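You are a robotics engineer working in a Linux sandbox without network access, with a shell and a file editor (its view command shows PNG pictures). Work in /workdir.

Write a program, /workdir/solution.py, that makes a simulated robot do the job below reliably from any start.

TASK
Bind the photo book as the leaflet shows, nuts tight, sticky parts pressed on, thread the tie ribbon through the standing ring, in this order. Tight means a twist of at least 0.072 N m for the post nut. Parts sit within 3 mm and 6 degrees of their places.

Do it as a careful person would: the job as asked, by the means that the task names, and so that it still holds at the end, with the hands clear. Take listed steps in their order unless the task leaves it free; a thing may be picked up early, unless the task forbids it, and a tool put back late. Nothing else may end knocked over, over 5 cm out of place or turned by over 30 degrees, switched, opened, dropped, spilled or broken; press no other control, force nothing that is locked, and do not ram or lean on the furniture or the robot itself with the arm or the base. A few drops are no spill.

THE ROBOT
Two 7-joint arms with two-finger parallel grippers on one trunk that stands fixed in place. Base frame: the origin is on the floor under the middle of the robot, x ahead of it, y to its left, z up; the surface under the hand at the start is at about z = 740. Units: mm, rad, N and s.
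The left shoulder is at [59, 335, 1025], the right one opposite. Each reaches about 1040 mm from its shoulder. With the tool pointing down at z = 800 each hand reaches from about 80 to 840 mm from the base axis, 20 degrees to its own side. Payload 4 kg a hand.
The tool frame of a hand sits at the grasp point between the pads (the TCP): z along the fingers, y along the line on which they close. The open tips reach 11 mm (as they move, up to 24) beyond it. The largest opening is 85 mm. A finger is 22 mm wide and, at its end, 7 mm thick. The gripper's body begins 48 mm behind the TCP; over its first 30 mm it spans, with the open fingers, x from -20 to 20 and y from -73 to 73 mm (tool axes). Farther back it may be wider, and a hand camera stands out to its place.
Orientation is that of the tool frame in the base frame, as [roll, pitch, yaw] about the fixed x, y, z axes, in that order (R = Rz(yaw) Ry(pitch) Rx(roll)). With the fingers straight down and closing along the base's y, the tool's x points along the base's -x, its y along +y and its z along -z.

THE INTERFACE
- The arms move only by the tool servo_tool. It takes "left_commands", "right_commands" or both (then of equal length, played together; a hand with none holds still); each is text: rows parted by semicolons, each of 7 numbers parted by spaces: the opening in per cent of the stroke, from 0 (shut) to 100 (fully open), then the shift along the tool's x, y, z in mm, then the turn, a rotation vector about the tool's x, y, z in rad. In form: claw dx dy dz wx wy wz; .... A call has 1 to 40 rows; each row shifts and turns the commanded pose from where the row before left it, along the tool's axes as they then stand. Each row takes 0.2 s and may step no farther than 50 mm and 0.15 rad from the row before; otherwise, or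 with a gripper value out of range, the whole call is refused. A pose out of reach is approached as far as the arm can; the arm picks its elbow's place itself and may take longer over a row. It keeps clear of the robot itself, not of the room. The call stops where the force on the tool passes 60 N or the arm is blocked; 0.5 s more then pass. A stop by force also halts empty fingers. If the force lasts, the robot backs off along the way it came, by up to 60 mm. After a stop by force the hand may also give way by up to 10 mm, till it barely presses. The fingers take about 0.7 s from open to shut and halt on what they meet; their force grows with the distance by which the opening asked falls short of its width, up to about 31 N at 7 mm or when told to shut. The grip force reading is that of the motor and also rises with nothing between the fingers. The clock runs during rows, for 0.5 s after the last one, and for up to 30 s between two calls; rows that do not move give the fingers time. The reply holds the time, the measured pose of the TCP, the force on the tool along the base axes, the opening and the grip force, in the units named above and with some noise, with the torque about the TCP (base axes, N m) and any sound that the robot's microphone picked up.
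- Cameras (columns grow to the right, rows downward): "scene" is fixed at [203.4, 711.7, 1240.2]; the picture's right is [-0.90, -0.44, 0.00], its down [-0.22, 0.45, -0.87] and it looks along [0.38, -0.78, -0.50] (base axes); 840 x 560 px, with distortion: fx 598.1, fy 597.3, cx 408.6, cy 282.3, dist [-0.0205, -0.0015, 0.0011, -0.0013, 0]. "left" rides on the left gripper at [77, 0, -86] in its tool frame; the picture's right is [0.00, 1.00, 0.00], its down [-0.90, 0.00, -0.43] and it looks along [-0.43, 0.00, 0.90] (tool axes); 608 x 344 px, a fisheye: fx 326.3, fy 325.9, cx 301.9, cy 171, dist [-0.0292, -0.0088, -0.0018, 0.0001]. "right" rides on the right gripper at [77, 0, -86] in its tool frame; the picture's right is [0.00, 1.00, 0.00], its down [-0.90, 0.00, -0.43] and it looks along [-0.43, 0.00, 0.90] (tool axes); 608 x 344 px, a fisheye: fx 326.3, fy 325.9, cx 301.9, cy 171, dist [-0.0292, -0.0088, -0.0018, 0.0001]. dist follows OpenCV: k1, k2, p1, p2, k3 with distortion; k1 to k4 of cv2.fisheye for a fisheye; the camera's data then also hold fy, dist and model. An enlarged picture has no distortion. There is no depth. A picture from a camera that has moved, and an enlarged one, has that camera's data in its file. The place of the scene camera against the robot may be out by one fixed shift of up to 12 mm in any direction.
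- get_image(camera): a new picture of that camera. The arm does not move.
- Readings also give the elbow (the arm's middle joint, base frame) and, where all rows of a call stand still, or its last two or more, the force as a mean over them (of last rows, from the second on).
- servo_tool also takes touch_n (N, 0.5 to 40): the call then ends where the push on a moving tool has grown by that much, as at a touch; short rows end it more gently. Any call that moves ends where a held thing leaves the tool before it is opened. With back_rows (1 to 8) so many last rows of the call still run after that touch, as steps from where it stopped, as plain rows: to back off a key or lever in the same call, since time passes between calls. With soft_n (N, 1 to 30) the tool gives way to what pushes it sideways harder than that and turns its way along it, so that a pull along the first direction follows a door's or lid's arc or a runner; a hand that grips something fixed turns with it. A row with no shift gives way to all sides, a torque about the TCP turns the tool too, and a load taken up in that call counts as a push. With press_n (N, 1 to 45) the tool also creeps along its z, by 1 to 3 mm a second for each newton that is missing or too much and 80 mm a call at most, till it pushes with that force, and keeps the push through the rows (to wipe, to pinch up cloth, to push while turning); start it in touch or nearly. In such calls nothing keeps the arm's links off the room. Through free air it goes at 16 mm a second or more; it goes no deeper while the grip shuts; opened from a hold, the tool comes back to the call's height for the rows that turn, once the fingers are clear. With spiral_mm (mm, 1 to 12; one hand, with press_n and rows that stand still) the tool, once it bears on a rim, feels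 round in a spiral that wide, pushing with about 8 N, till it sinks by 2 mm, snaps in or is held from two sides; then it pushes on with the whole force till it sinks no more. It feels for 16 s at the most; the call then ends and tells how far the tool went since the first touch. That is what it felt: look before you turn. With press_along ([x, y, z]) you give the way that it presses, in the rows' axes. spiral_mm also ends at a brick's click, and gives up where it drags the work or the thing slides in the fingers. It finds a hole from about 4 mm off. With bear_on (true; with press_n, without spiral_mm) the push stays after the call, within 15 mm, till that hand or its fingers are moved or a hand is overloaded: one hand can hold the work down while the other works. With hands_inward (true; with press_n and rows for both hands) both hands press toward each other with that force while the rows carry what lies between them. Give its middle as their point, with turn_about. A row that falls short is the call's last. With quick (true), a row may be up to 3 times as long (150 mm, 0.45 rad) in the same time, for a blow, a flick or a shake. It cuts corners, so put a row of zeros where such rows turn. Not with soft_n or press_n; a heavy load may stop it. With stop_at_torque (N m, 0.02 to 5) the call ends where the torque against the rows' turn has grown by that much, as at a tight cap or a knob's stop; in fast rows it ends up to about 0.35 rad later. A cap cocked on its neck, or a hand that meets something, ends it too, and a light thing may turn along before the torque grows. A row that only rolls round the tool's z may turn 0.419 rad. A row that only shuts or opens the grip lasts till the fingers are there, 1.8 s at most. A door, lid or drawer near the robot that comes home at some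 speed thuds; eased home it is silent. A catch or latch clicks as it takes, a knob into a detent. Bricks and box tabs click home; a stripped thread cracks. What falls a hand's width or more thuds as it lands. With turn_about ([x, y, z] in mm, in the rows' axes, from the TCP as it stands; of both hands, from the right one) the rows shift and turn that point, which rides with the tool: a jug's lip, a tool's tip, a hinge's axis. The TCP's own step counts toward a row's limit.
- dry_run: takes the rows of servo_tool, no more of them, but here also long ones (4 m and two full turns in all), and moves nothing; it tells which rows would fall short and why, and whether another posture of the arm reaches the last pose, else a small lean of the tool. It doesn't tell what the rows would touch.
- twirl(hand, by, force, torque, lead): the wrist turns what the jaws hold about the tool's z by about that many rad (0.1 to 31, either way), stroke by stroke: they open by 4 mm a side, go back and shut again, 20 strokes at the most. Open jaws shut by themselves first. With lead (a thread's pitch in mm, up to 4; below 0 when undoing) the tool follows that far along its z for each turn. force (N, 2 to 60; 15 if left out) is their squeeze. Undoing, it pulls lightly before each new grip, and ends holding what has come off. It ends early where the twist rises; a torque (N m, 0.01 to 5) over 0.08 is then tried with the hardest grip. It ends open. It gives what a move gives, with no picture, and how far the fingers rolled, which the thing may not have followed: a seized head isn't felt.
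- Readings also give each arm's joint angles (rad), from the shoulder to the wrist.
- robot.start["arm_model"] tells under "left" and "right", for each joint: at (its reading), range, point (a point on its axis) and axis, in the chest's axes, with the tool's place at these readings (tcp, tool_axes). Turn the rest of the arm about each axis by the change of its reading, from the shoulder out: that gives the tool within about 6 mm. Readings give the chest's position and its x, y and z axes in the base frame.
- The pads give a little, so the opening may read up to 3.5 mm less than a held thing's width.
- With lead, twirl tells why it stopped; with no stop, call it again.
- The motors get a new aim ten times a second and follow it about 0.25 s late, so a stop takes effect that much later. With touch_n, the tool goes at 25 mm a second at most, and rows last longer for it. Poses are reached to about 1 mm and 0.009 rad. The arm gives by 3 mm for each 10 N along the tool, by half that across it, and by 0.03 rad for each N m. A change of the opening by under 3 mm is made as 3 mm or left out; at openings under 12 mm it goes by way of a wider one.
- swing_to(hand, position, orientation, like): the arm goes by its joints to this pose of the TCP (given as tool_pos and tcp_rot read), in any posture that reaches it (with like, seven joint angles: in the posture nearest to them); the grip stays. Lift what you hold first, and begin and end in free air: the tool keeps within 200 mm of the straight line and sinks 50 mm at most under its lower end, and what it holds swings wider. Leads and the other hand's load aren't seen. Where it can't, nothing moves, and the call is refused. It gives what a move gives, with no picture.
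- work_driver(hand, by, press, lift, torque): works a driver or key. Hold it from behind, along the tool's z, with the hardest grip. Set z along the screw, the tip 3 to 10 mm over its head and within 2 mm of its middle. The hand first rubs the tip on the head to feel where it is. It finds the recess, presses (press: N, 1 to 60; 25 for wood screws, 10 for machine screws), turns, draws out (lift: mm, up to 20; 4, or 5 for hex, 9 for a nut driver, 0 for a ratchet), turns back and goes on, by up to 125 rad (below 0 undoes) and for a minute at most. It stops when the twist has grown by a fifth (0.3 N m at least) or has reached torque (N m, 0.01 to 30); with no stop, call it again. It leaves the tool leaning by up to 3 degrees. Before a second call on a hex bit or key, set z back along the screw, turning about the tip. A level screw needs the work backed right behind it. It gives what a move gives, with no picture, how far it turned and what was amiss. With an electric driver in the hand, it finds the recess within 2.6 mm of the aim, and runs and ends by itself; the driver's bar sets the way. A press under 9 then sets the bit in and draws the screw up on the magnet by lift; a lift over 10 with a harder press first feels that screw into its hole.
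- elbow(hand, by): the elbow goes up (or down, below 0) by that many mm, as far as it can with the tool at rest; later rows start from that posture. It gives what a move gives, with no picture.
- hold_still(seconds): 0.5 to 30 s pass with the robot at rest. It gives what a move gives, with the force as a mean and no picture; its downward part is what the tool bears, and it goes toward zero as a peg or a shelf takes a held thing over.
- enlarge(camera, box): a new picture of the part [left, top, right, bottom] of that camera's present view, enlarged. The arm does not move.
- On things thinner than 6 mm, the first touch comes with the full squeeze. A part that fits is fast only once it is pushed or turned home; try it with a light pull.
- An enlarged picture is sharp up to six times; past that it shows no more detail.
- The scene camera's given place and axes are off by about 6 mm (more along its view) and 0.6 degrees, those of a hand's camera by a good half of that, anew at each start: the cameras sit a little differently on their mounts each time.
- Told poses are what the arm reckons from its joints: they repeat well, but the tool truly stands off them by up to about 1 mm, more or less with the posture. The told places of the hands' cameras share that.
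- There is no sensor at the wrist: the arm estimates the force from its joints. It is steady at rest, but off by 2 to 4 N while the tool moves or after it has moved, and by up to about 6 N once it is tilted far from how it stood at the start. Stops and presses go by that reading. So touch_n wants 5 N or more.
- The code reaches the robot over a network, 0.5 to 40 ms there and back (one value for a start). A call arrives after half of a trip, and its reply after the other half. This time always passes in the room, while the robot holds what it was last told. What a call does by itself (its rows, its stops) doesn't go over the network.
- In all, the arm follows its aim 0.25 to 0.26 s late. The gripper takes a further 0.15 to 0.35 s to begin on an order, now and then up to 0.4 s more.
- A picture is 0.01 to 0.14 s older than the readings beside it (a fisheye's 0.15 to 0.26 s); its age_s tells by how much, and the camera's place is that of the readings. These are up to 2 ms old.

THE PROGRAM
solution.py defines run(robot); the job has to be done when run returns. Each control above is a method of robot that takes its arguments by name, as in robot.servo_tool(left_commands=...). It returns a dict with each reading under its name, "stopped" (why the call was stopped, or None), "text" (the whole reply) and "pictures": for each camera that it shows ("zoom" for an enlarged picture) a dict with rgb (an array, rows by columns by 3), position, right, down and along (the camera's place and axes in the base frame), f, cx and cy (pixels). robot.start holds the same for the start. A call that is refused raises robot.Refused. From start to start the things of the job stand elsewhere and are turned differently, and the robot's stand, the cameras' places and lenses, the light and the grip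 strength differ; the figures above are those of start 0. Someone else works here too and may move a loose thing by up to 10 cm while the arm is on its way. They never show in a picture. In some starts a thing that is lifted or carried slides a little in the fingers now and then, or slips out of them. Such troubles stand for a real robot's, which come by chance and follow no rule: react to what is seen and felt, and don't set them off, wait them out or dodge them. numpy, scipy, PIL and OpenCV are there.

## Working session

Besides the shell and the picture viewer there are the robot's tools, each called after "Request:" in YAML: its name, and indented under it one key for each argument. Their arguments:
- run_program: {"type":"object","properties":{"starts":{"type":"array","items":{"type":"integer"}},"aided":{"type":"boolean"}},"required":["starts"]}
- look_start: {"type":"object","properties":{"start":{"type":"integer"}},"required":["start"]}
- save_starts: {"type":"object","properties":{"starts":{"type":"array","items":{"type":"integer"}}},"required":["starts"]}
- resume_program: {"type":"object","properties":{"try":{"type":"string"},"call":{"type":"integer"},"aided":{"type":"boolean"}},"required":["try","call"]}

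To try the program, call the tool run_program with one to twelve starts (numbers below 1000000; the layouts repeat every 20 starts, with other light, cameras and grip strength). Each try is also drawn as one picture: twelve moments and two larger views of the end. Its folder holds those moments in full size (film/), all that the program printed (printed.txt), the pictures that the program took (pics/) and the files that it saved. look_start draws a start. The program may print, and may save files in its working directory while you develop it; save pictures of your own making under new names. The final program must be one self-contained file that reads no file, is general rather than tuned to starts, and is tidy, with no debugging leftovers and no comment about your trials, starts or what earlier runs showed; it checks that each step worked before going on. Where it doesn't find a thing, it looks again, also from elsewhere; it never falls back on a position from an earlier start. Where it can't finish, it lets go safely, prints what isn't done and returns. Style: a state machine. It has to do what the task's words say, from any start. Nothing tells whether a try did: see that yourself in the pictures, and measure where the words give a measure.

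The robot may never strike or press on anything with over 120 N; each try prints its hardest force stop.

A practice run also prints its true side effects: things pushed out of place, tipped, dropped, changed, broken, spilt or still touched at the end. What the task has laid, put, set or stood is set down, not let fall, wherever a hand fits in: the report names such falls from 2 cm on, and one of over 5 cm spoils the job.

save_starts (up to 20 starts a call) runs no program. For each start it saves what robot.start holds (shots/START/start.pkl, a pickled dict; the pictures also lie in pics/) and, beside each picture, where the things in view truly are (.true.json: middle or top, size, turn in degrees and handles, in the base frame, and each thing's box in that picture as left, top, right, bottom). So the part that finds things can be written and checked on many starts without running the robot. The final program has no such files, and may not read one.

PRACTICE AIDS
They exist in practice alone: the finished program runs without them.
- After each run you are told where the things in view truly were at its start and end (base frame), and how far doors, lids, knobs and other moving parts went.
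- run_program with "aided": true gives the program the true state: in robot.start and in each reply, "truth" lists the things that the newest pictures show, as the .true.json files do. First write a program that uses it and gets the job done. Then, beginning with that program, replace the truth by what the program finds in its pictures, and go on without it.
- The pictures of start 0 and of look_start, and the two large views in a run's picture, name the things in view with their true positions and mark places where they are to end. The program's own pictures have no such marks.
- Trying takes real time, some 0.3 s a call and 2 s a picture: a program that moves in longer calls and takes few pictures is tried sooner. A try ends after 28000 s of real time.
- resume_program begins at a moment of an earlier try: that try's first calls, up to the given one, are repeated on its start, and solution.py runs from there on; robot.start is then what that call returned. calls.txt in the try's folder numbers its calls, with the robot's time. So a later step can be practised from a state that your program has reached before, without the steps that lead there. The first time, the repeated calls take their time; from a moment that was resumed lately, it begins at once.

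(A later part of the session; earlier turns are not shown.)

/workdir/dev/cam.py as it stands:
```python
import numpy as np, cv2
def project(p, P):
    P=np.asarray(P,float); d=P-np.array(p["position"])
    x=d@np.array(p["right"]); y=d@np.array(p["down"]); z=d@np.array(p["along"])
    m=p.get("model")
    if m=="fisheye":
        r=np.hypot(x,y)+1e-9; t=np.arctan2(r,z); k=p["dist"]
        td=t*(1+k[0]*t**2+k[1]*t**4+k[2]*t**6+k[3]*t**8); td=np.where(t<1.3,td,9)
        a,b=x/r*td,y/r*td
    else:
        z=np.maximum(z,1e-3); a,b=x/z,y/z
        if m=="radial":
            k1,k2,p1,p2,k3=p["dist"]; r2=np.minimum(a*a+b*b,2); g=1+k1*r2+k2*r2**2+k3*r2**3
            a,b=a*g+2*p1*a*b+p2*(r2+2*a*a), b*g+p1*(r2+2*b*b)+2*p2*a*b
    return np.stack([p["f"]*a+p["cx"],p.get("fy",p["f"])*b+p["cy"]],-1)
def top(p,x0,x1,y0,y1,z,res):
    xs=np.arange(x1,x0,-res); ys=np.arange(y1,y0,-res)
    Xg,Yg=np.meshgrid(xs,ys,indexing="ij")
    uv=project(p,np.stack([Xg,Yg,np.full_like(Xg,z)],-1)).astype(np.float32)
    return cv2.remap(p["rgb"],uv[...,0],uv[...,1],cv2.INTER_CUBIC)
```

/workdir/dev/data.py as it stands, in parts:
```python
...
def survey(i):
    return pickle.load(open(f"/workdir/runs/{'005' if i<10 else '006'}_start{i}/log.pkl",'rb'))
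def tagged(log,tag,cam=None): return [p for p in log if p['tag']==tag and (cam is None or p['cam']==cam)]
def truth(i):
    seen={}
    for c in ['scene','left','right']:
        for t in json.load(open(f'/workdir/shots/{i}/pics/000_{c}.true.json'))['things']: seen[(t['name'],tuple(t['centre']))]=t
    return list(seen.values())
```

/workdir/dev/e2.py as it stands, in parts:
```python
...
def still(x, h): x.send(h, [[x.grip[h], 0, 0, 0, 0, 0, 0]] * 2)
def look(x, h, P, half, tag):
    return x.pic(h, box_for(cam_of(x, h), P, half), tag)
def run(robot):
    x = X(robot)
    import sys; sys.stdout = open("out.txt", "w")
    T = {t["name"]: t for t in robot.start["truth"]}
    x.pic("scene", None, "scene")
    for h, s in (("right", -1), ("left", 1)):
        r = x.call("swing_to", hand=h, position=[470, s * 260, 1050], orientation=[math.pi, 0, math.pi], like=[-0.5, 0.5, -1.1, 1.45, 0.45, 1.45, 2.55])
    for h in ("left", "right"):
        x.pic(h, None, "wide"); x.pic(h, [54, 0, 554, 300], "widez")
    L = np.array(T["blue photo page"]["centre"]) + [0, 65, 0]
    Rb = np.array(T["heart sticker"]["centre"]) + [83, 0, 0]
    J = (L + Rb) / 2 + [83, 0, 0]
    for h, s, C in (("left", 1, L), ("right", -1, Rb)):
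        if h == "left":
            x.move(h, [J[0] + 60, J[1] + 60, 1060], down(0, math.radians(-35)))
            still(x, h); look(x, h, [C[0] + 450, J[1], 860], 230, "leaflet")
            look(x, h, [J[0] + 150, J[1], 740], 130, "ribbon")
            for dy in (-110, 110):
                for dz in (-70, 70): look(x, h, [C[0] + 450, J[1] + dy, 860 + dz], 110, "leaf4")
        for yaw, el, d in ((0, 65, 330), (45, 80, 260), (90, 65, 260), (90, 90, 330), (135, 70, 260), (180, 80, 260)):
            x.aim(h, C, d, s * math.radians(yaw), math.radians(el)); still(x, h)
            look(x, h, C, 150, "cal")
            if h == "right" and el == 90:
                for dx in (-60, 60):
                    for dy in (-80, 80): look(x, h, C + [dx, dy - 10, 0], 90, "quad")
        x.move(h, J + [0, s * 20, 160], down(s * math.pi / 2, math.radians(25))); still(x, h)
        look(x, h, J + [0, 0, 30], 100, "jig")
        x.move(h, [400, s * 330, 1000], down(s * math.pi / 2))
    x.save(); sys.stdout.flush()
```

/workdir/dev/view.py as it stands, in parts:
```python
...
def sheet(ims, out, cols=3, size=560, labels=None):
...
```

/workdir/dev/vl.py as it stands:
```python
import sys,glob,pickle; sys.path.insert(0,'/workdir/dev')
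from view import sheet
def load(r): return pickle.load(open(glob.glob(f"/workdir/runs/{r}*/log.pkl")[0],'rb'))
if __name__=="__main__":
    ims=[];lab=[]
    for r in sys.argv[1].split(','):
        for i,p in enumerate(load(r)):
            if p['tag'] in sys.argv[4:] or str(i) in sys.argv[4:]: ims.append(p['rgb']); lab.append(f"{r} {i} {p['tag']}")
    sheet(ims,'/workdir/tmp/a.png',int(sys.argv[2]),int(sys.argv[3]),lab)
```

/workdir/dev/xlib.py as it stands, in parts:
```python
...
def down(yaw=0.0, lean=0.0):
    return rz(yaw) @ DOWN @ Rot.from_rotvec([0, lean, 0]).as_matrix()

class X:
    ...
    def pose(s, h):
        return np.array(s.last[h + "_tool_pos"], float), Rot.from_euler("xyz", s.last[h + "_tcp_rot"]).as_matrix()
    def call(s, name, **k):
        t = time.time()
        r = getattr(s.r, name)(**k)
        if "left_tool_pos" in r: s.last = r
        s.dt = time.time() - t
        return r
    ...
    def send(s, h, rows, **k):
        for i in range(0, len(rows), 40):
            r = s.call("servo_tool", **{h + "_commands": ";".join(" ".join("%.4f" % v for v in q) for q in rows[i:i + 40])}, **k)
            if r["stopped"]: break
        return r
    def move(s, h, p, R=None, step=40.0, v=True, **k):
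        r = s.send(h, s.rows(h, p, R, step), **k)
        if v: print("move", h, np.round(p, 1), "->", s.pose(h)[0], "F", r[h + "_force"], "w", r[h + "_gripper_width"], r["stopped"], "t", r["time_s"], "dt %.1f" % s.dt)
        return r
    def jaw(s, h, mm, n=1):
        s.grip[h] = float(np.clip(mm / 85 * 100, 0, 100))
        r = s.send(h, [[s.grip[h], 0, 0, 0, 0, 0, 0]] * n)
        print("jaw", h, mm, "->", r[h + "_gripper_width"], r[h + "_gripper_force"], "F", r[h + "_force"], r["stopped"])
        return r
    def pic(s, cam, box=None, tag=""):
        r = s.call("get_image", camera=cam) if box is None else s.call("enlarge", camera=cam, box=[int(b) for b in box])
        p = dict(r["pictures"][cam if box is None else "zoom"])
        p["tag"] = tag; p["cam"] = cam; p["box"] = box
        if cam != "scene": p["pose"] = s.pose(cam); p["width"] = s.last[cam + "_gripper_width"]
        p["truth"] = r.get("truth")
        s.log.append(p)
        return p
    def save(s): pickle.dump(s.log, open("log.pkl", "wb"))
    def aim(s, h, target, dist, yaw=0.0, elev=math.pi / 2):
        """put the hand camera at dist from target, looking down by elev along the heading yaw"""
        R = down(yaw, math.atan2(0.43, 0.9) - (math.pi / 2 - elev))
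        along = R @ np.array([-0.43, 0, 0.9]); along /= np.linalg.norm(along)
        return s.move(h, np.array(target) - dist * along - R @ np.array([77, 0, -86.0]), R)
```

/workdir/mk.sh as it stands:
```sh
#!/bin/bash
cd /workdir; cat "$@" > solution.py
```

View /workdir/tmp/a.png

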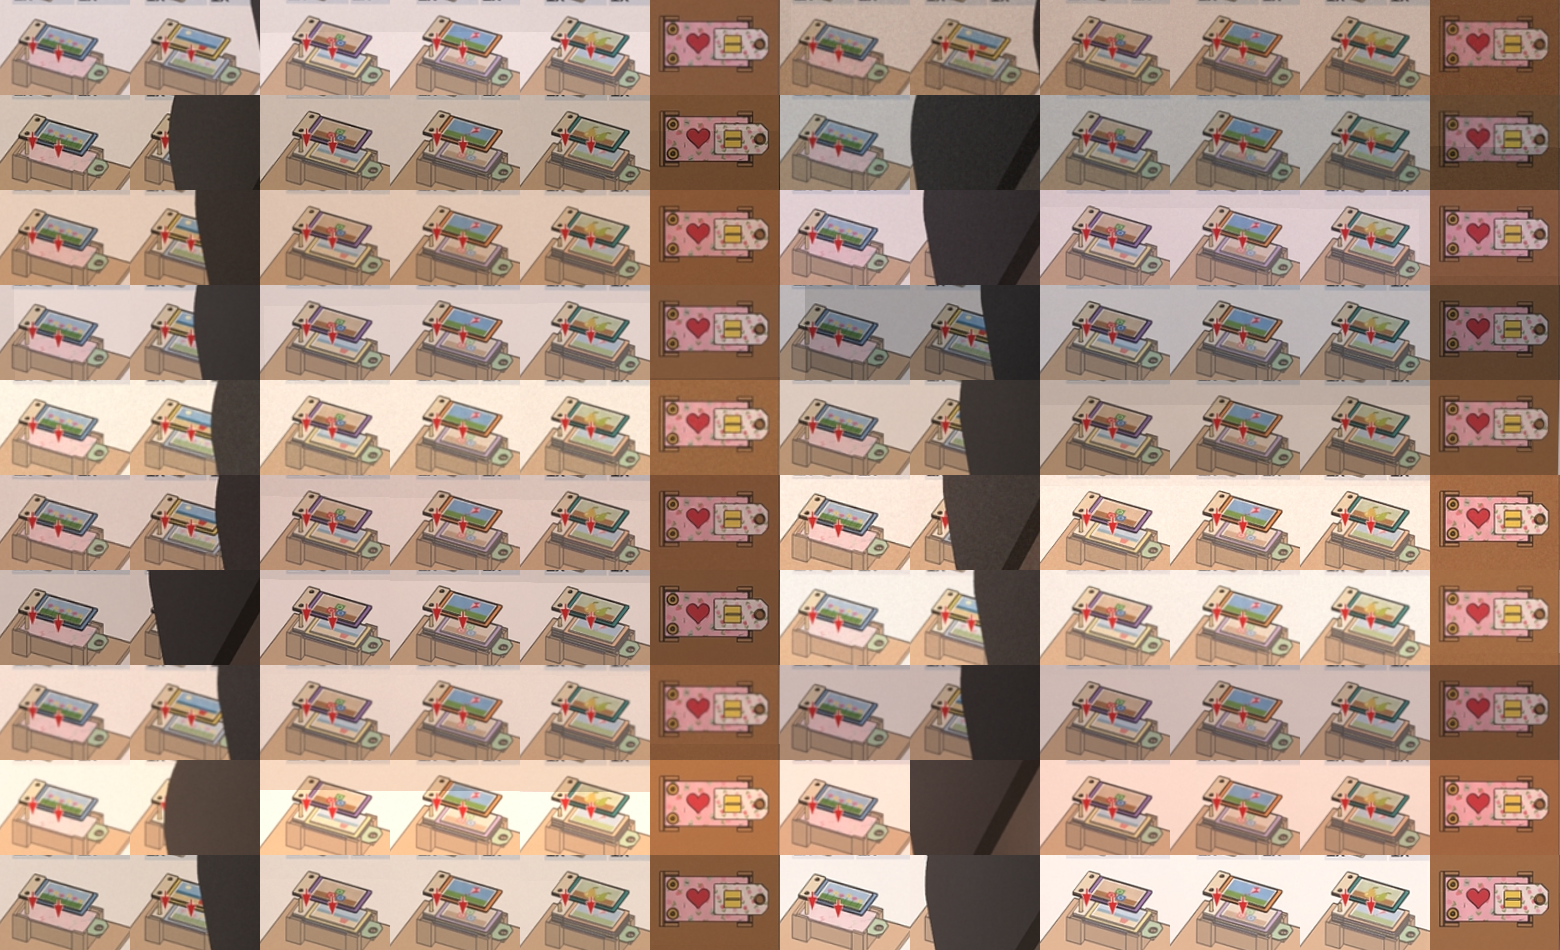

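```bash
cd /workdir
python3 - <<'EOF'
s=open('dev/e2.py').read()
head=s[:s.index('def run')]
open('dev/xlib.py','a').write(head)
open('dev/e3.py','w').write('''
def run(robot):
    x = X(robot)
    import sys; sys.stdout = open("out.txt", "w")
    x.move("right", [400, -400, 1050])
    h = "left"; J = np.array([535, -45, 770.])
    x.move(h, [760, -60, 930], down(0, math.radians(-25))); still(x, h)
    p = x.pic(h, None, "wide")
    for b in ([120, 60, 220, 160], [200, 60, 300, 160], [300, 60, 400, 160], [400, 60, 500, 160], [120, 0, 280, 160]): x.pic(h, b, "leaf")
    x.move(h, [600, 0, 960], down(0))
    for yaw, el in ((0, 35), (60, 60), (120, 75), (90, 90), (-20, 60)):
        x.aim(h, J, 210, math.radians(yaw), math.radians(el)); still(x, h)
        look(x, h, J, 75, "jig")
    x.save(); sys.stdout.flush()
''')
EOF
./mk.sh dev/xlib.py dev/e3.py
python3 -c "
import sys; sys.path.insert(0,'dev')
from cam import *; from view import sheet; from data import *
ims=[]
for i in (1,8,13):
    L=survey(i); T=truth(i)
    for nm,cam,k in (('spacer strip','right',1),('spacer strip','right',2),('front cover','left',1),('teal photo page','left',2),('purple photo page','left',0),('yellow photo page','left',5)):
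        c=np.array([t for t in T if t['name']==nm][0]['centre'])+[0,0 if cam=='right' else 44,0]
        ims.append(top(tagged(L,'cal',cam)[k],c[0]-35,c[0]+35,c[1]-20,c[1]+20,757,0.15))
sheet(ims,'tmp/a.png',9,190)
"
```

```text
(no output)
```

Request:
run_program:
  starts: [1]

```text
start 1: the program ran to its end; ended at 24 s after 25 calls; force stops 0; side effects: none; picture: runs/007_start1/film.png
truly, at the start (base frame, mm): green cover tag middle [436.0, -399.0, 755.0], turned -89.0 degrees; back cover middle [389.0, -205.0, 774.0], turned -174.0 degrees; blue photo page middle [470.0, 166.0, 756.0], turned -91.0 degrees; spacer strip middle [515.0, -214.0, 755.0], turned -89.0 degrees; yellow photo page middle [550.0, 298.0, 756.0], turned -88.0 degrees; spacer strip middle [516.0, -262.0, 755.0], turned -89.0 degrees; purple photo page middle [387.0, 164.0, 756.0], turned -87.0 degrees; spacer strip middle [517.0, -310.0, 755.0], turned -89.0 degrees; orange photo page middle [553.0, 168.0, 756.0], turned -90.0 degrees; spacer strip middle [518.0, -358.0, 755.0], turned -89.0 degrees; teal photo page middle [384.0, 294.0, 756.0], turned -88.0 degrees; spacer strip middle [519.0, -406.0, 755.0], turned -89.0 degrees; front cover middle [467.0, 296.0, 755.0], turned -89.0 degrees; white cover tag middle [349.0, -229.0, 755.0], turned -89.0 degrees; heart sticker middle [352.0, -306.0, 756.0], turned -89.0 degrees; standing ring middle [468.0, -274.0, 759.0], turned 125.0 degrees
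truly, at the end (base frame, mm): green cover tag middle [436.0, -399.0, 755.0], turned -89.0 degrees; back cover middle [389.0, -205.0, 774.0], turned -174.0 degrees; blue photo page middle [470.0, 166.0, 756.0], turned -91.0 degrees; spacer strip middle [515.0, -214.0, 755.0], turned -89.0 degrees; yellow photo page middle [550.0, 298.0, 756.0], turned -88.0 degrees; spacer strip middle [516.0, -262.0, 755.0], turned -89.0 degrees; purple photo page middle [387.0, 164.0, 756.0], turned -87.0 degrees; spacer strip middle [517.0, -310.0, 755.0], turned -89.0 degrees; orange photo page middle [553.0, 168.0, 756.0], turned -90.0 degrees; spacer strip middle [518.0, -358.0, 755.0], turned -89.0 degrees; teal photo page middle [384.0, 294.0, 756.0], turned -88.0 degrees; spacer strip middle [519.0, -406.0, 755.0], turned -89.0 degrees; front cover middle [467.0, 296.0, 755.0], turned -89.0 degrees; white cover tag middle [349.0, -229.0, 755.0], turned -89.0 degrees; heart sticker middle [352.0, -306.0, 756.0], turned -89.0 degrees; standing ring middle [468.0, -274.0, 759.0], turned 125.0 degrees
```

View /workdir/tmp/a.png

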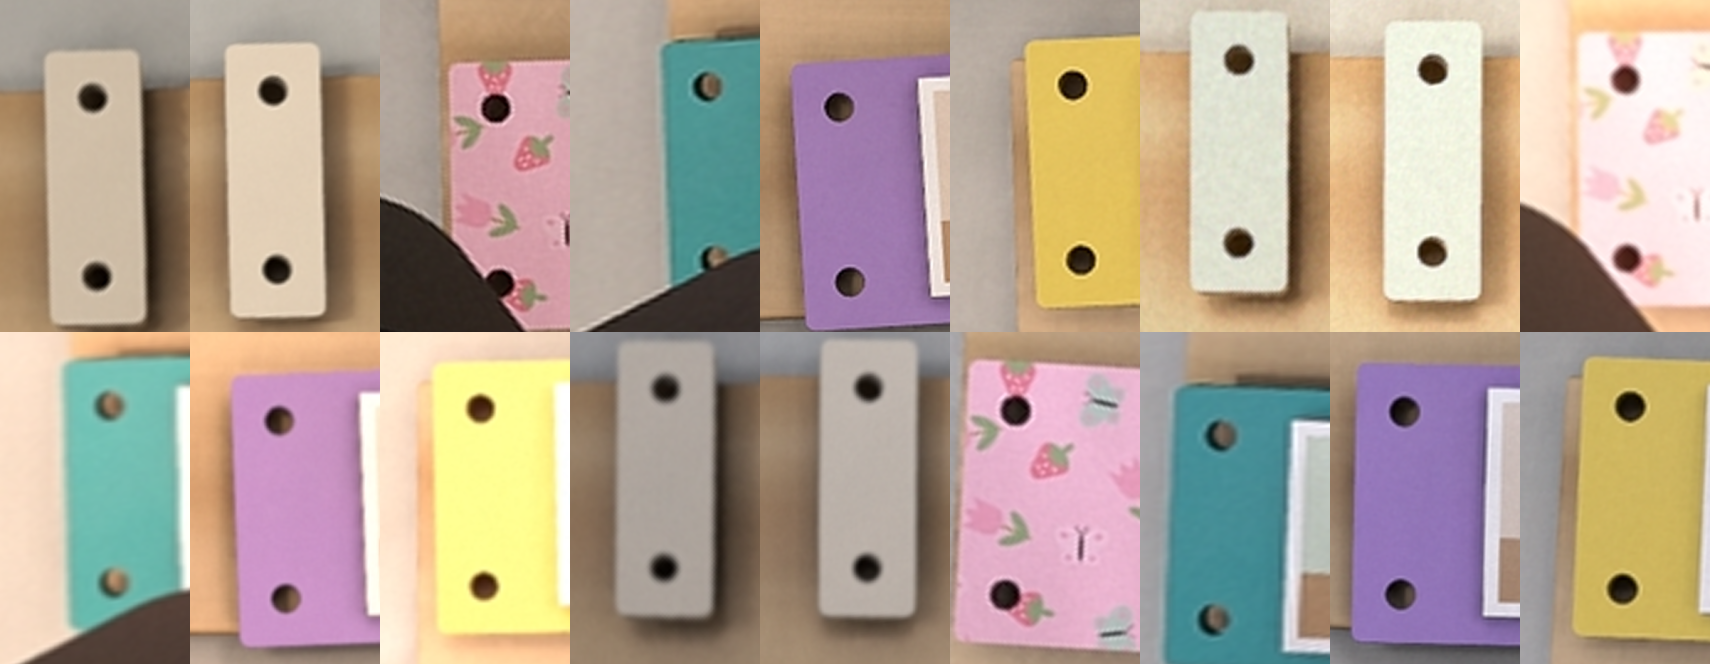

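```bash
cd /workdir; python3 -c "
import sys; sys.path.insert(0,'dev')
from vl import *
L=load('007')
sheet([p['rgb'][::-1,::-1] for p in L if p['tag']=='leaf']+[L[0]['rgb'][::-1,::-1]],'tmp/a.png',3,608)
"
```

```text
(no output)
```

View /workdir/tmp/a.png

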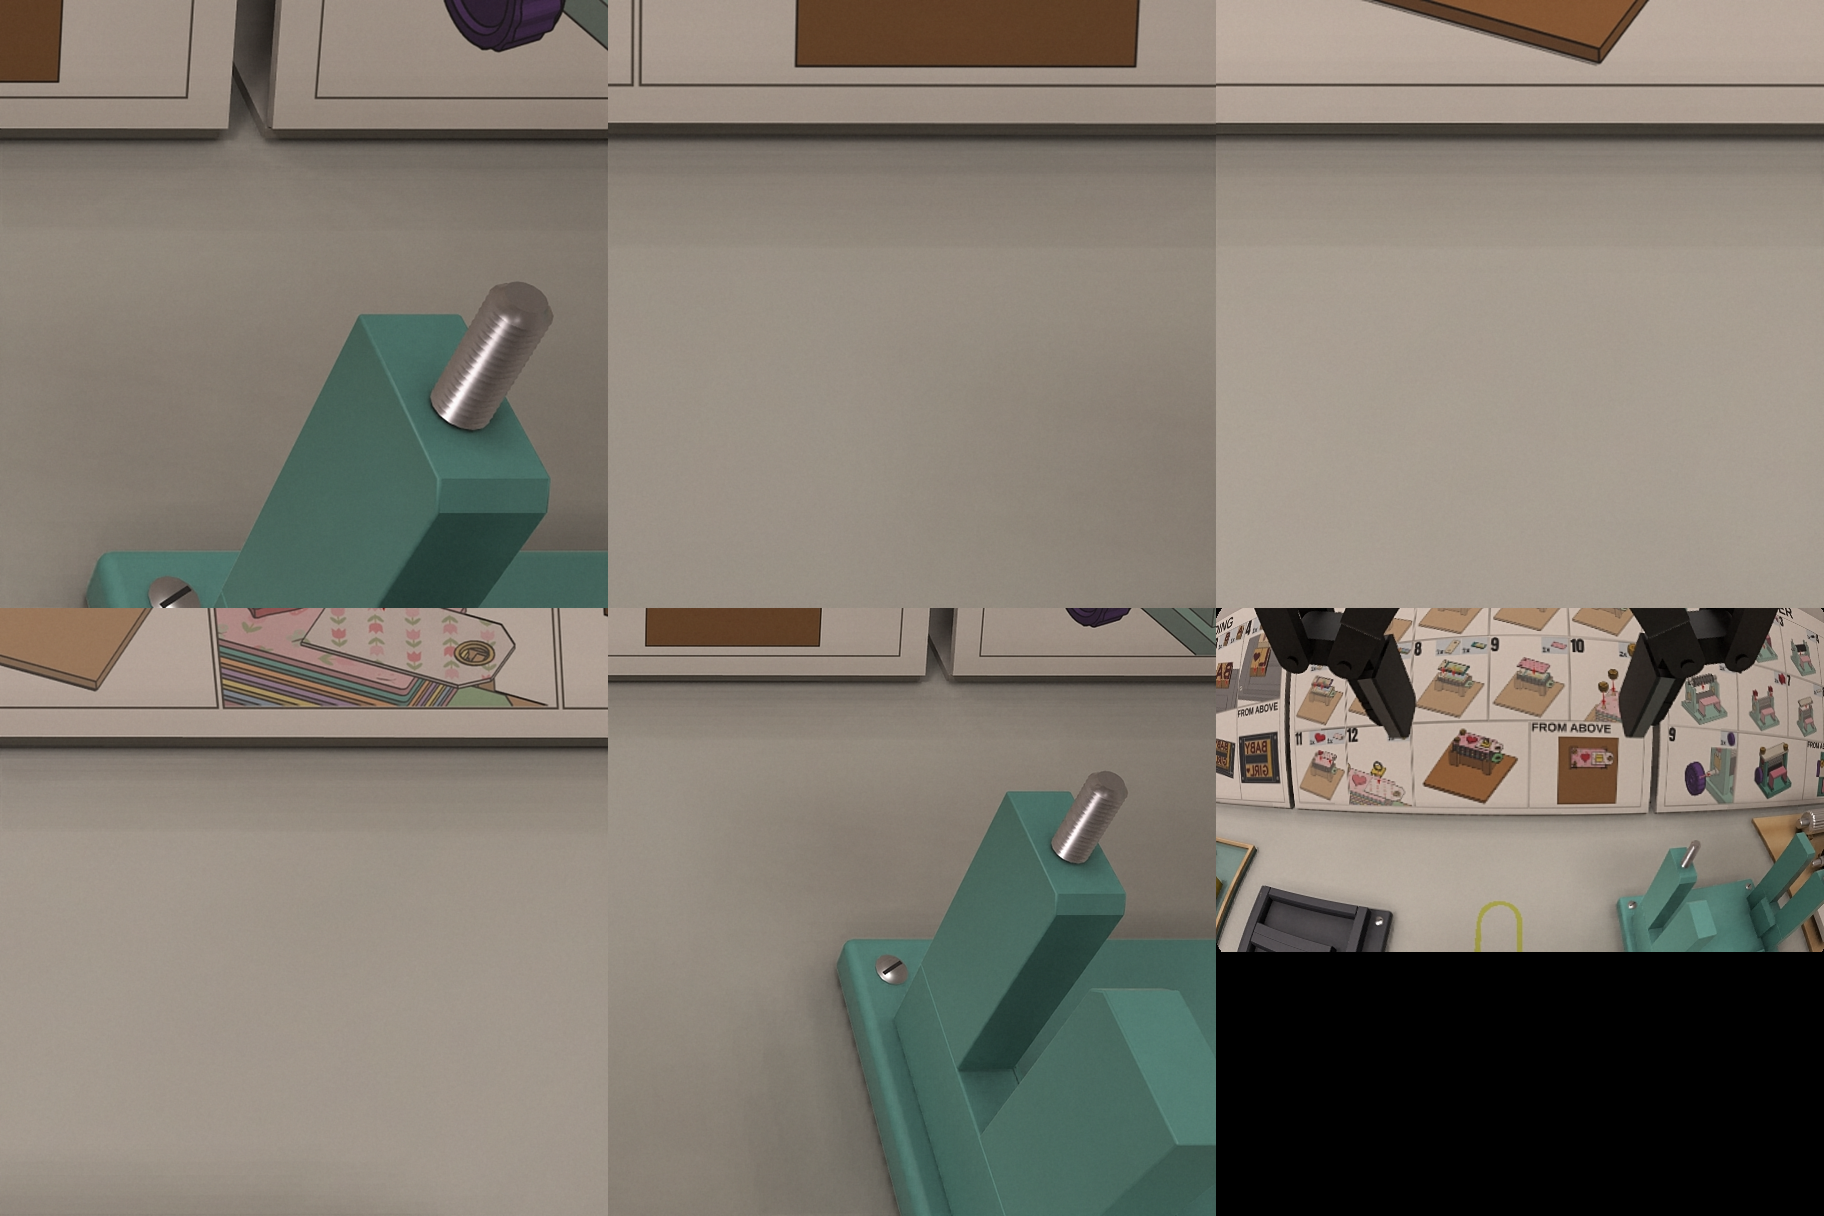

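```bash
cd /workdir; python3 - <<'EOF'
s=open('dev/e3.py').read()
s=s.replace("([120, 60, 220, 160], [200, 60, 300, 160], [300, 60, 400, 160], [400, 60, 500, 160], [120, 0, 280, 160])","([197, 143, 277, 223], [208, 165, 264, 221], [310, 160, 390, 230], [405, 135, 485, 205], [470, 140, 540, 220])")
s=s.replace('''    x.move(h, [600, 0, 960], down(0))
''','''    x.move(h, [640, -40, 860], down(0, -0.2)); still(x, h)
    look(x, h, [625, -55, 740], 20, "rib")
    x.move(h, [600, 0, 960], down(0))
''').replace("    x.save()",'''    x.move(h, [400, 300, 1000], down(0))
    h = "right"
    for P in ([468, -274, 759], [410, -290, 752]):
        for yaw, el in ((0, 40), (-90, 60)):
            x.aim(h, P, 190, math.radians(yaw), math.radians(el)); still(x, h); look(x, h, P, 22, "small")
    x.save()''')
open('dev/e3.py','w').write(s)
EOF
./mk.sh dev/xlib.py dev/e3.py
```

```text
(no output)
```

Request:
run_program:
  starts: [1]

```text
start 1: the program ran to its end; ended at 45 s after 41 calls; force stops 0; side effects: none; picture: runs/008_start1/film.png
truly, at the start (base frame, mm): green cover tag middle [436.0, -399.0, 755.0], turned -89.0 degrees; back cover middle [389.0, -205.0, 774.0], turned -174.0 degrees; blue photo page middle [470.0, 166.0, 756.0], turned -91.0 degrees; spacer strip middle [515.0, -214.0, 755.0], turned -89.0 degrees; yellow photo page middle [550.0, 298.0, 756.0], turned -88.0 degrees; spacer strip middle [516.0, -262.0, 755.0], turned -89.0 degrees; purple photo page middle [387.0, 164.0, 756.0], turned -87.0 degrees; spacer strip middle [517.0, -310.0, 755.0], turned -89.0 degrees; orange photo page middle [553.0, 168.0, 756.0], turned -90.0 degrees; spacer strip middle [518.0, -358.0, 755.0], turned -89.0 degrees; teal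 photo page middle [384.0, 294.0, 756.0], turned -88.0 degrees; spacer strip middle [519.0, -406.0, 755.0], turned -89.0 degrees; front cover middle [467.0, 296.0, 755.0], turned -89.0 degrees; white cover tag middle [349.0, -229.0, 755.0], turned -89.0 degrees; heart sticker middle [352.0, -306.0, 756.0], turned -89.0 degrees; standing ring middle [468.0, -274.0, 759.0], turned 125.0 degrees
truly, at the end (base frame, mm): green cover tag middle [436.0, -399.0, 755.0], turned -89.0 degrees; back cover middle [389.0, -205.0, 774.0], turned -174.0 degrees; blue photo page middle [470.0, 166.0, 756.0], turned -91.0 degrees; spacer strip middle [515.0, -214.0, 755.0], turned -89.0 degrees; yellow photo page middle [550.0, 298.0, 756.0], turned -88.0 degrees; spacer strip middle [516.0, -262.0, 755.0], turned -89.0 degrees; purple photo page middle [387.0, 164.0, 756.0], turned -87.0 degrees; spacer strip middle [517.0, -310.0, 755.0], turned -89.0 degrees; orange photo page middle [553.0, 168.0, 756.0], turned -90.0 degrees; spacer strip middle [518.0, -358.0, 755.0], turned -89.0 degrees; teal photo page middle [384.0, 294.0, 756.0], turned -88.0 degrees; spacer strip middle [519.0, -406.0, 755.0], turned -89.0 degrees; front cover middle [467.0, 296.0, 755.0], turned -89.0 degrees; white cover tag middle [349.0, -229.0, 755.0], turned -89.0 degrees; heart sticker middle [352.0, -306.0, 756.0], turned -89.0 degrees; standing ring middle [468.0, -274.0, 759.0], turned 125.0 degrees
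```

```bash
cd /workdir; python3 -c "
import sys; sys.path.insert(0,'dev')
from vl import *
L=load('008')
sheet([p['rgb'][::-1,::-1] for p in L if p['tag'] in('leaf','rib')],'tmp/a.png',3,608)
sheet([p['rgb'][::-1,::-1] for p in L if p['tag'] in('small',)],'tmp/b.png',4,400)
"
```

```text
(no output)
```

View /workdir/tmp/a.png

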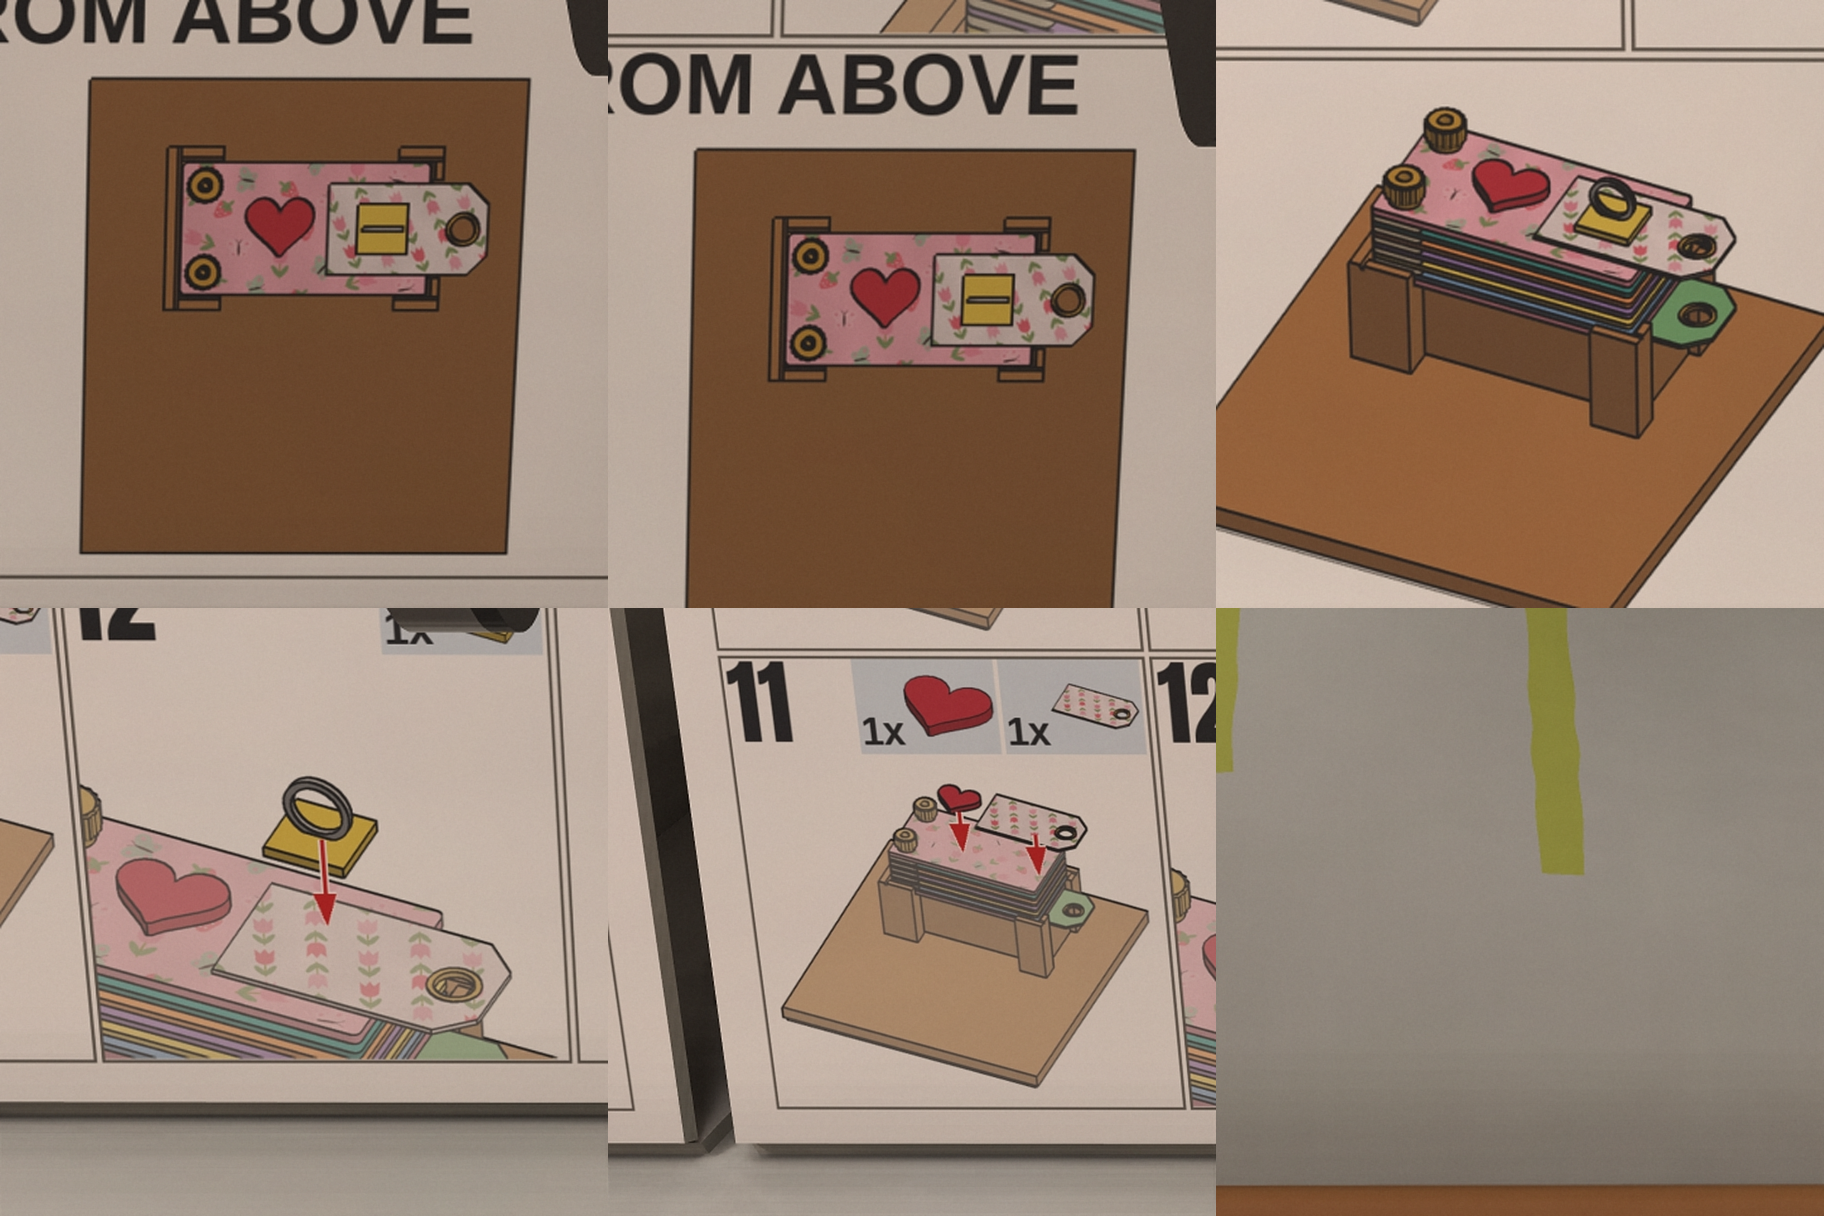

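View /workdir/tmp/b.png

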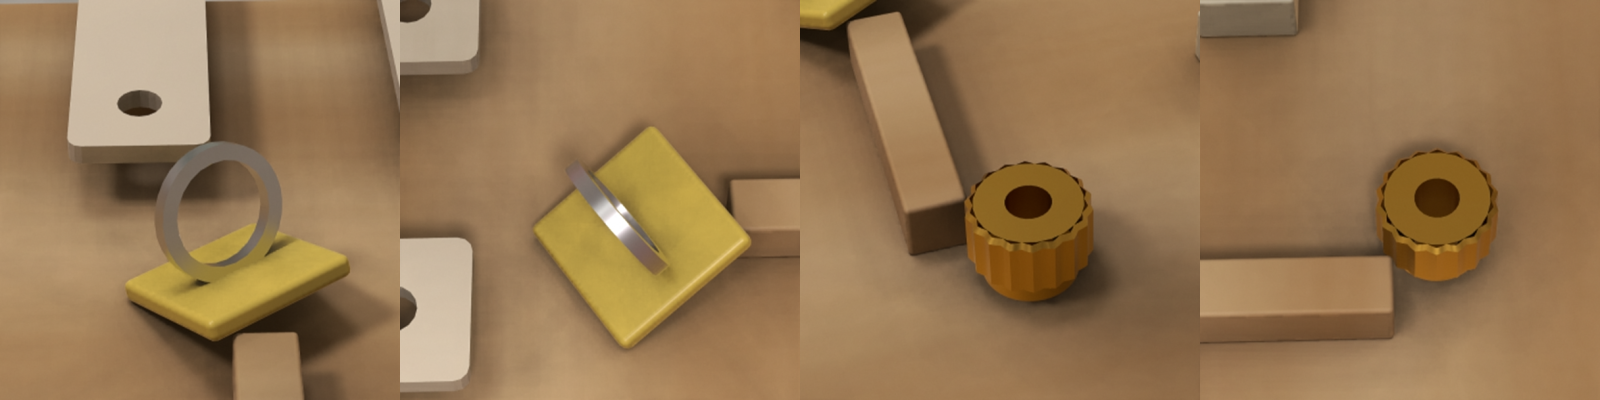

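```bash
cd /workdir; python3 -c "
import sys; sys.path.insert(0,'dev')
from vl import *
import cv2,numpy as np
L=load('008'); im=[p['rgb'][::-1,::-1] for p in L if p['tag']=='leaf'][0].copy()
g=cv2.cvtColor(im,cv2.COLOR_RGB2GRAY).astype(np.float32)
src=np.float32([[90.5,78.5],[529.5,79],[506.5,553],[80.5,553]])
S=8
H=cv2.getPerspectiveTransform(src,np.float32([[0,0],[190*S,0],[190*S,210*S],[0,210*S]]))
w=cv2.warpPerspective(im,H,(190*S,120*S),flags=cv2.INTER_CUBIC)
from scipy.signal import find_peaks
G=w.max(2).astype(float)
for y in (47,58,66,75):
    pr=G[y*S-3:y*S+3].mean(0); pk,_=find_peaks(-pr,prominence=25); print('row',y,np.round(pk/S,1))
for x in (51,75,86,112,130,140,164):
    pr=G[:,x*S-3:x*S+3].mean(1); pk,_=find_peaks(-pr,prominence=25); print('col',x,np.round(pk/S,1))
red=((w[...,0].astype(int)-w[...,1])>90)&(w[...,1]<60); n,lab,st,ce=cv2.connectedComponentsWithStats(red.astype(np.uint8)); k=1+st[1:,4].argmax(); print(st[k,:4]/S,ce[k]/S)
"
cat > dev/e4.py <<'EOF'
def run(robot):
    x = X(robot)
    import sys; sys.stdout = open("out.txt", "w")
    x.move("right", [400, -400, 1050], v=False)
    h = "left"
    x.move(h, [620, 60, 900], down(math.pi / 2), v=False)
    x.move(h, [340, -40, 800], down(math.pi / 2))
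    for i in range(3): still(x, h); print("still", x.pose(h)[0], x.last[h + "_tcp_rot"])
    for d in (0.3, 0.3, 0.3, 0.3, -0.3, -0.3, -0.3, 1, 1, -1, -1, 3, -3):
        p0 = x.pose(h)[0]; x.send(h, [[100, d, 0, 0, 0, 0, 0]]); print("dx", d, np.round(x.pose(h)[0] - p0, 1))
    for w in (85, 58, 40, 20, 0):
        x.move(h, [340, -40, 775], down(math.pi / 2), v=False); x.jaw(h, w, 3)
        x.move(h, [340, -40, 745], step=3, touch_n=6); still(x, h); print("   rest", x.pose(h)[0], x.last[h + "_force"])
        p0 = x.pose(h)[0]
        for k in range(3):
            x.send(h, [[x.grip[h], 0, 0, 1, 0, 0, 0]] + [[x.grip[h], 0, 0, 0, 0, 0, 0]] * 2); print("   +1", x.pose(h)[0], x.last[h + "_force"])
    print(x.last["text"])
    for P in ([440, -45, 745], [537, -30, 770], [537, -80, 770]):
        x.move(h, [*x.pose(h)[0][:2], 850], v=False); x.move(h, [P[0], P[1], 850], v=False)
        x.move(h, P, step=4, touch_n=6); still(x, h); print("   rest", x.pose(h)[0], x.last[h + "_force"])
    x.move(h, [*x.pose(h)[0][:2], 850], v=False)
    r = x.call("dry_run", left_commands="0 -500 0 0 0 0 0"); print(r)
    x.save(); sys.stdout.flush()
EOF
./mk.sh dev/xlib.py dev/e4.py
```

```text
row 47 [ 34.   40.4  43.8  48.4  52.6  57.8  68.   84.9  86.1 104.6 117.8 131.8
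 161.5 167.4]
row 58 [ 34.   40.4  69.   83.6  98.5 104.8 117.6 139.5 165.5 174.9]
row 66 [ 34.   40.4  72.1  95.6 104.8 113.6 117.6 120.1 139.5 156.8 158.5 169.1
 170.9 174.8]
row 75 [ 34.   40.5  66.2  81.5  86.2 104.8 117.6 139.5 157.8 174.8]
col 51 [ 29.1  35.8  38.8  43.6  48.4  52.8  73.4  77.2  81.5  86.5  91.2  94.2
 100.6]
col 75 [35.9 51.8 68.6 90.9 93.9]
col 86 [35.9 46.  54.4 75.1 83.9 94. ]
col 112 [35.9 45.  68.9 85.  94. ]
col 130 [35.9 45.1 53.9 64.  66.  76.  85.  94. ]
col 140 [ 29.2  35.8  45.1  69.6  85.   91.5  94.2 100.6]
col 164 [45.  58.  59.8 70.2 72.2 85.1]
[70.5   53.125 26.5   22.   ] [83.91004602 62.21540106]
```

Request:
run_program:
  starts: [1]

```text
start 1: the program ran to its end; ended at 82 s after 68 calls; force stops 0; side effects: none; picture: runs/009_start1/film.png
truly, at the start (base frame, mm): green cover tag middle [436.0, -399.0, 755.0], turned -89.0 degrees; back cover middle [389.0, -205.0, 774.0], turned -174.0 degrees; blue photo page middle [470.0, 166.0, 756.0], turned -91.0 degrees; spacer strip middle [515.0, -214.0, 755.0], turned -89.0 degrees; yellow photo page middle [550.0, 298.0, 756.0], turned -88.0 degrees; spacer strip middle [516.0, -262.0, 755.0], turned -89.0 degrees; purple photo page middle [387.0, 164.0, 756.0], turned -87.0 degrees; spacer strip middle [517.0, -310.0, 755.0], turned -89.0 degrees; orange photo page middle [553.0, 168.0, 756.0], turned -90.0 degrees; spacer strip middle [518.0, -358.0, 755.0], turned -89.0 degrees; teal photo page middle [384.0, 294.0, 756.0], turned -88.0 degrees; spacer strip middle [519.0, -406.0, 755.0], turned -89.0 degrees; front cover middle [467.0, 296.0, 755.0], turned -89.0 degrees; white cover tag middle [349.0, -229.0, 755.0], turned -89.0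 degrees; heart sticker middle [352.0, -306.0, 756.0], turned -89.0 degrees; standing ring middle [468.0, -274.0, 759.0], turned 125.0 degrees
truly, at the end (base frame, mm): green cover tag middle [436.0, -399.0, 755.0], turned -89.0 degrees; back cover middle [389.0, -205.0, 774.0], turned -174.0 degrees; blue photo page middle [470.0, 166.0, 756.0], turned -91.0 degrees; spacer strip middle [515.0, -214.0, 755.0], turned -89.0 degrees; yellow photo page middle [550.0, 298.0, 756.0], turned -88.0 degrees; spacer strip middle [516.0, -262.0, 755.0], turned -89.0 degrees; purple photo page middle [387.0, 164.0, 756.0], turned -87.0 degrees; spacer strip middle [517.0, -310.0, 755.0], turned -89.0 degrees; orange photo page middle [553.0, 168.0, 756.0], turned -90.0 degrees; spacer strip middle [518.0, -358.0, 755.0], turned -89.0 degrees; teal photo page middle [384.0, 294.0, 756.0], turned -88.0 degrees; spacer strip middle [519.0, -406.0, 755.0], turned -89.0 degrees; front cover middle [467.0, 296.0, 755.0], turned -89.0 degrees; white cover tag middle [349.0, -229.0, 755.0], turned -89.0 degrees; heart sticker middle [352.0, -306.0, 756.0], turned -89.0 degrees; standing ring middle [468.0, -274.0, 759.0], turned 125.0 degrees
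```

```bash
cd /workdir; grep -v "^left_\|^right_\|^chest\|^time_s" runs/009_start1/out.txt | cut -c1-420
```

```text
move left [340 -40 800] -> [339.8 -40.3 801.1] F [0.0, 0.2, 0.6] w 85.2 None t 6.6 dt 1.9
still [340.3 -40.1 800.9] [3.138, -0.004, -1.569]
still [340.3 -40.  801. ] [3.138, -0.004, -1.569]
still [340.3 -40.  801. ] [3.138, -0.004, -1.569]
dx 0.3 [0. 0. 0.]
dx 0.3 [ 0.3 -1.3  0.1]
dx 0.3 [-0.1  0.1 -0.1]
dx 0.3 [0.1 0.  0.1]
dx -0.3 [0. 0. 0.]
dx -0.3 [0. 0. 0.]
dx -0.3 [0. 0. 0.]
dx 1 [-0.9 -0.4 -0.1]
dx 1 [ 0.3 -0.6  0.2]
dx -1 [0.  0.1 0. ]
dx -1 [ 0.5  0.8 -0.3]
dx 3 [-0.2 -2.2  0.3]
dx -3 [ 0.   2.9 -0.4]
jaw left 85 -> 85.2 0.0 F [1.3, -1.3, -0.5] None
move left [340 -40 745] -> [339.9 -40.8 761.1] F [-0.3, 1.0, 1.4] w 85.2 stopped in row 8 (left hand): the force on the tool changed by as much as was asked; the commanded pose now lies on the row's line, as far along as the tool got t 23.0 dt 2.6
   rest [340.2 -40.7 761.4] [-0.1, 0.4, 1.6]
   +1 [340.3 -40.7 761.2] [0.4, -1.1, 3.9]
   +1 [340.2 -40.7 761.2] [0.4, -1.0, 3.8]
   +1 [341.4 -40.6 760.7] [0.6, 0.4, 5.7]
jaw left 58 -> 58.4 0.1 F [0.7, 0.1, -2.1] None
move left [340 -40 745] -> [339.8 -39.7 759.8] F [-0.2, -2.0, -0.9] w 58.4 stopped in row 7 (left hand): the force on the tool changed by as much as was asked; the commanded pose now lies on the row's line, as far along as the tool got t 31.8 dt 1.2
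   rest [339.6 -39.5 759.8] [0.0, -1.9, -1.1]
   +1 [339.6 -39.6 759.7] [-0.7, -1.6, 1.1]
   +1 [339.9 -39.6 759.4] [-1.0, -0.8, 2.8]
   +1 [340.3 -39.5 759.2] [-0.8, 0.9, 5.0]
jaw left 40 -> 40.4 0.0 F [-0.9, -0.5, -1.3] None
move left [340 -40 745] -> [339.4 -39.9 762.6] F [0.1, 0.3, -0.1] w 40.4 stopped in row 5 (left hand): the force on the tool changed by as much as was asked; the commanded pose now lies on the row's line, as far along as the tool got t 40.4 dt 1.4
   rest [339.6 -39.9 762.6] [0.2, 0.3, -0.4]
   +1 [339.6 -39.9 762.5] [-0.1, 0.7, 1.6]
   +1 [339.8 -39.9 762.4] [-0.4, 1.1, 3.5]
   +1 [340.1 -39.7 762.4] [-0.2, 1.4, 6.0]
jaw left 20 -> 20.4 0.1 F [0.7, 1.1, -1.0] None
move left [340 -40 745] -> [339.2 -40.2 764.4] F [-0.7, -0.3, -0.5] w 20.4 stopped in row 5 (left hand): the force on the tool changed by as much as was asked; the commanded pose now lies on the row's line, as far along as the tool got t 48.6 dt 1.0
   rest [339.3 -40.3 764.4] [-0.5, -0.4, -0.9]
   +1 [339.3 -40.3 764.4] [-1.0, 0.1, 1.4]
   +1 [339.3 -40.3 764.4] [-1.4, 0.6, 3.5]
   +1 [339.3 -40.3 764.4] [-1.6, 1.1, 5.5]
jaw left 0 -> 0.0 26.0 F [0.3, 0.6, -0.5] None
move left [340 -40 745] -> [340.1 -39.3 764. ] F [-0.9, -0.2, -0.1] w 0.0 stopped in row 5 (left hand): the force on the tool changed by as much as was asked; the commanded pose now lies on the row's line, as far along as the tool got t 56.8 dt 0.9
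   rest [340.2 -39.5 764. ] [-0.5, -0.4, -0.9]
   +1 [340.2 -39.5 764. ] [-0.7, 0.1, 1.4]
   +1 [340.2 -39.5 764. ] [-1.1, 0.6, 3.5]
   +1 [340.2 -39.5 763.9] [-1.6, 1.2, 5.6]
left joints allow a turn about the tool's z of: [3.316, -4.712]
move left [440 -45 745] -> [440.3 -45.3 776. ] F [1.4, 0.5, -1.4] w 0.0 stopped in row 21 (left hand): the force on the tool changed by as much as was asked; the commanded pose now lies on the row's line, as far along as the tool got t 68.2 dt 3.2
   rest [440.3 -45.3 776. ] [1.4, 0.5, -1.2]
move left [537 -30 770] -> [537.  -29.7 813.9] F [-1.2, 1.3, 1.6] w 0.0 stopped in row 11 (left hand): the force on the tool changed by as much as was asked; the commanded pose now lies on the row's line, as far along as the tool got t 74.2 dt 1.7
   rest [537.  -29.9 813.9] [-1.0, 1.0, 0.9]
move left [537 -80 770] -> [537.1 -80.4 812.5] F [-0.2, 0.2, 0.2] w 0.0 stopped in row 12 (left hand): the force on the tool changed by as much as was asked; the commanded pose now lies on the row's line, as far along as the tool got t 79.8 dt 2.0
   rest [537.2 -80.5 812.5] [0.0, -0.1, -0.5]
{'stopped': None, 'text': 'every row is in reach', 'every row is in reach': '', 'pictures': {}}
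```

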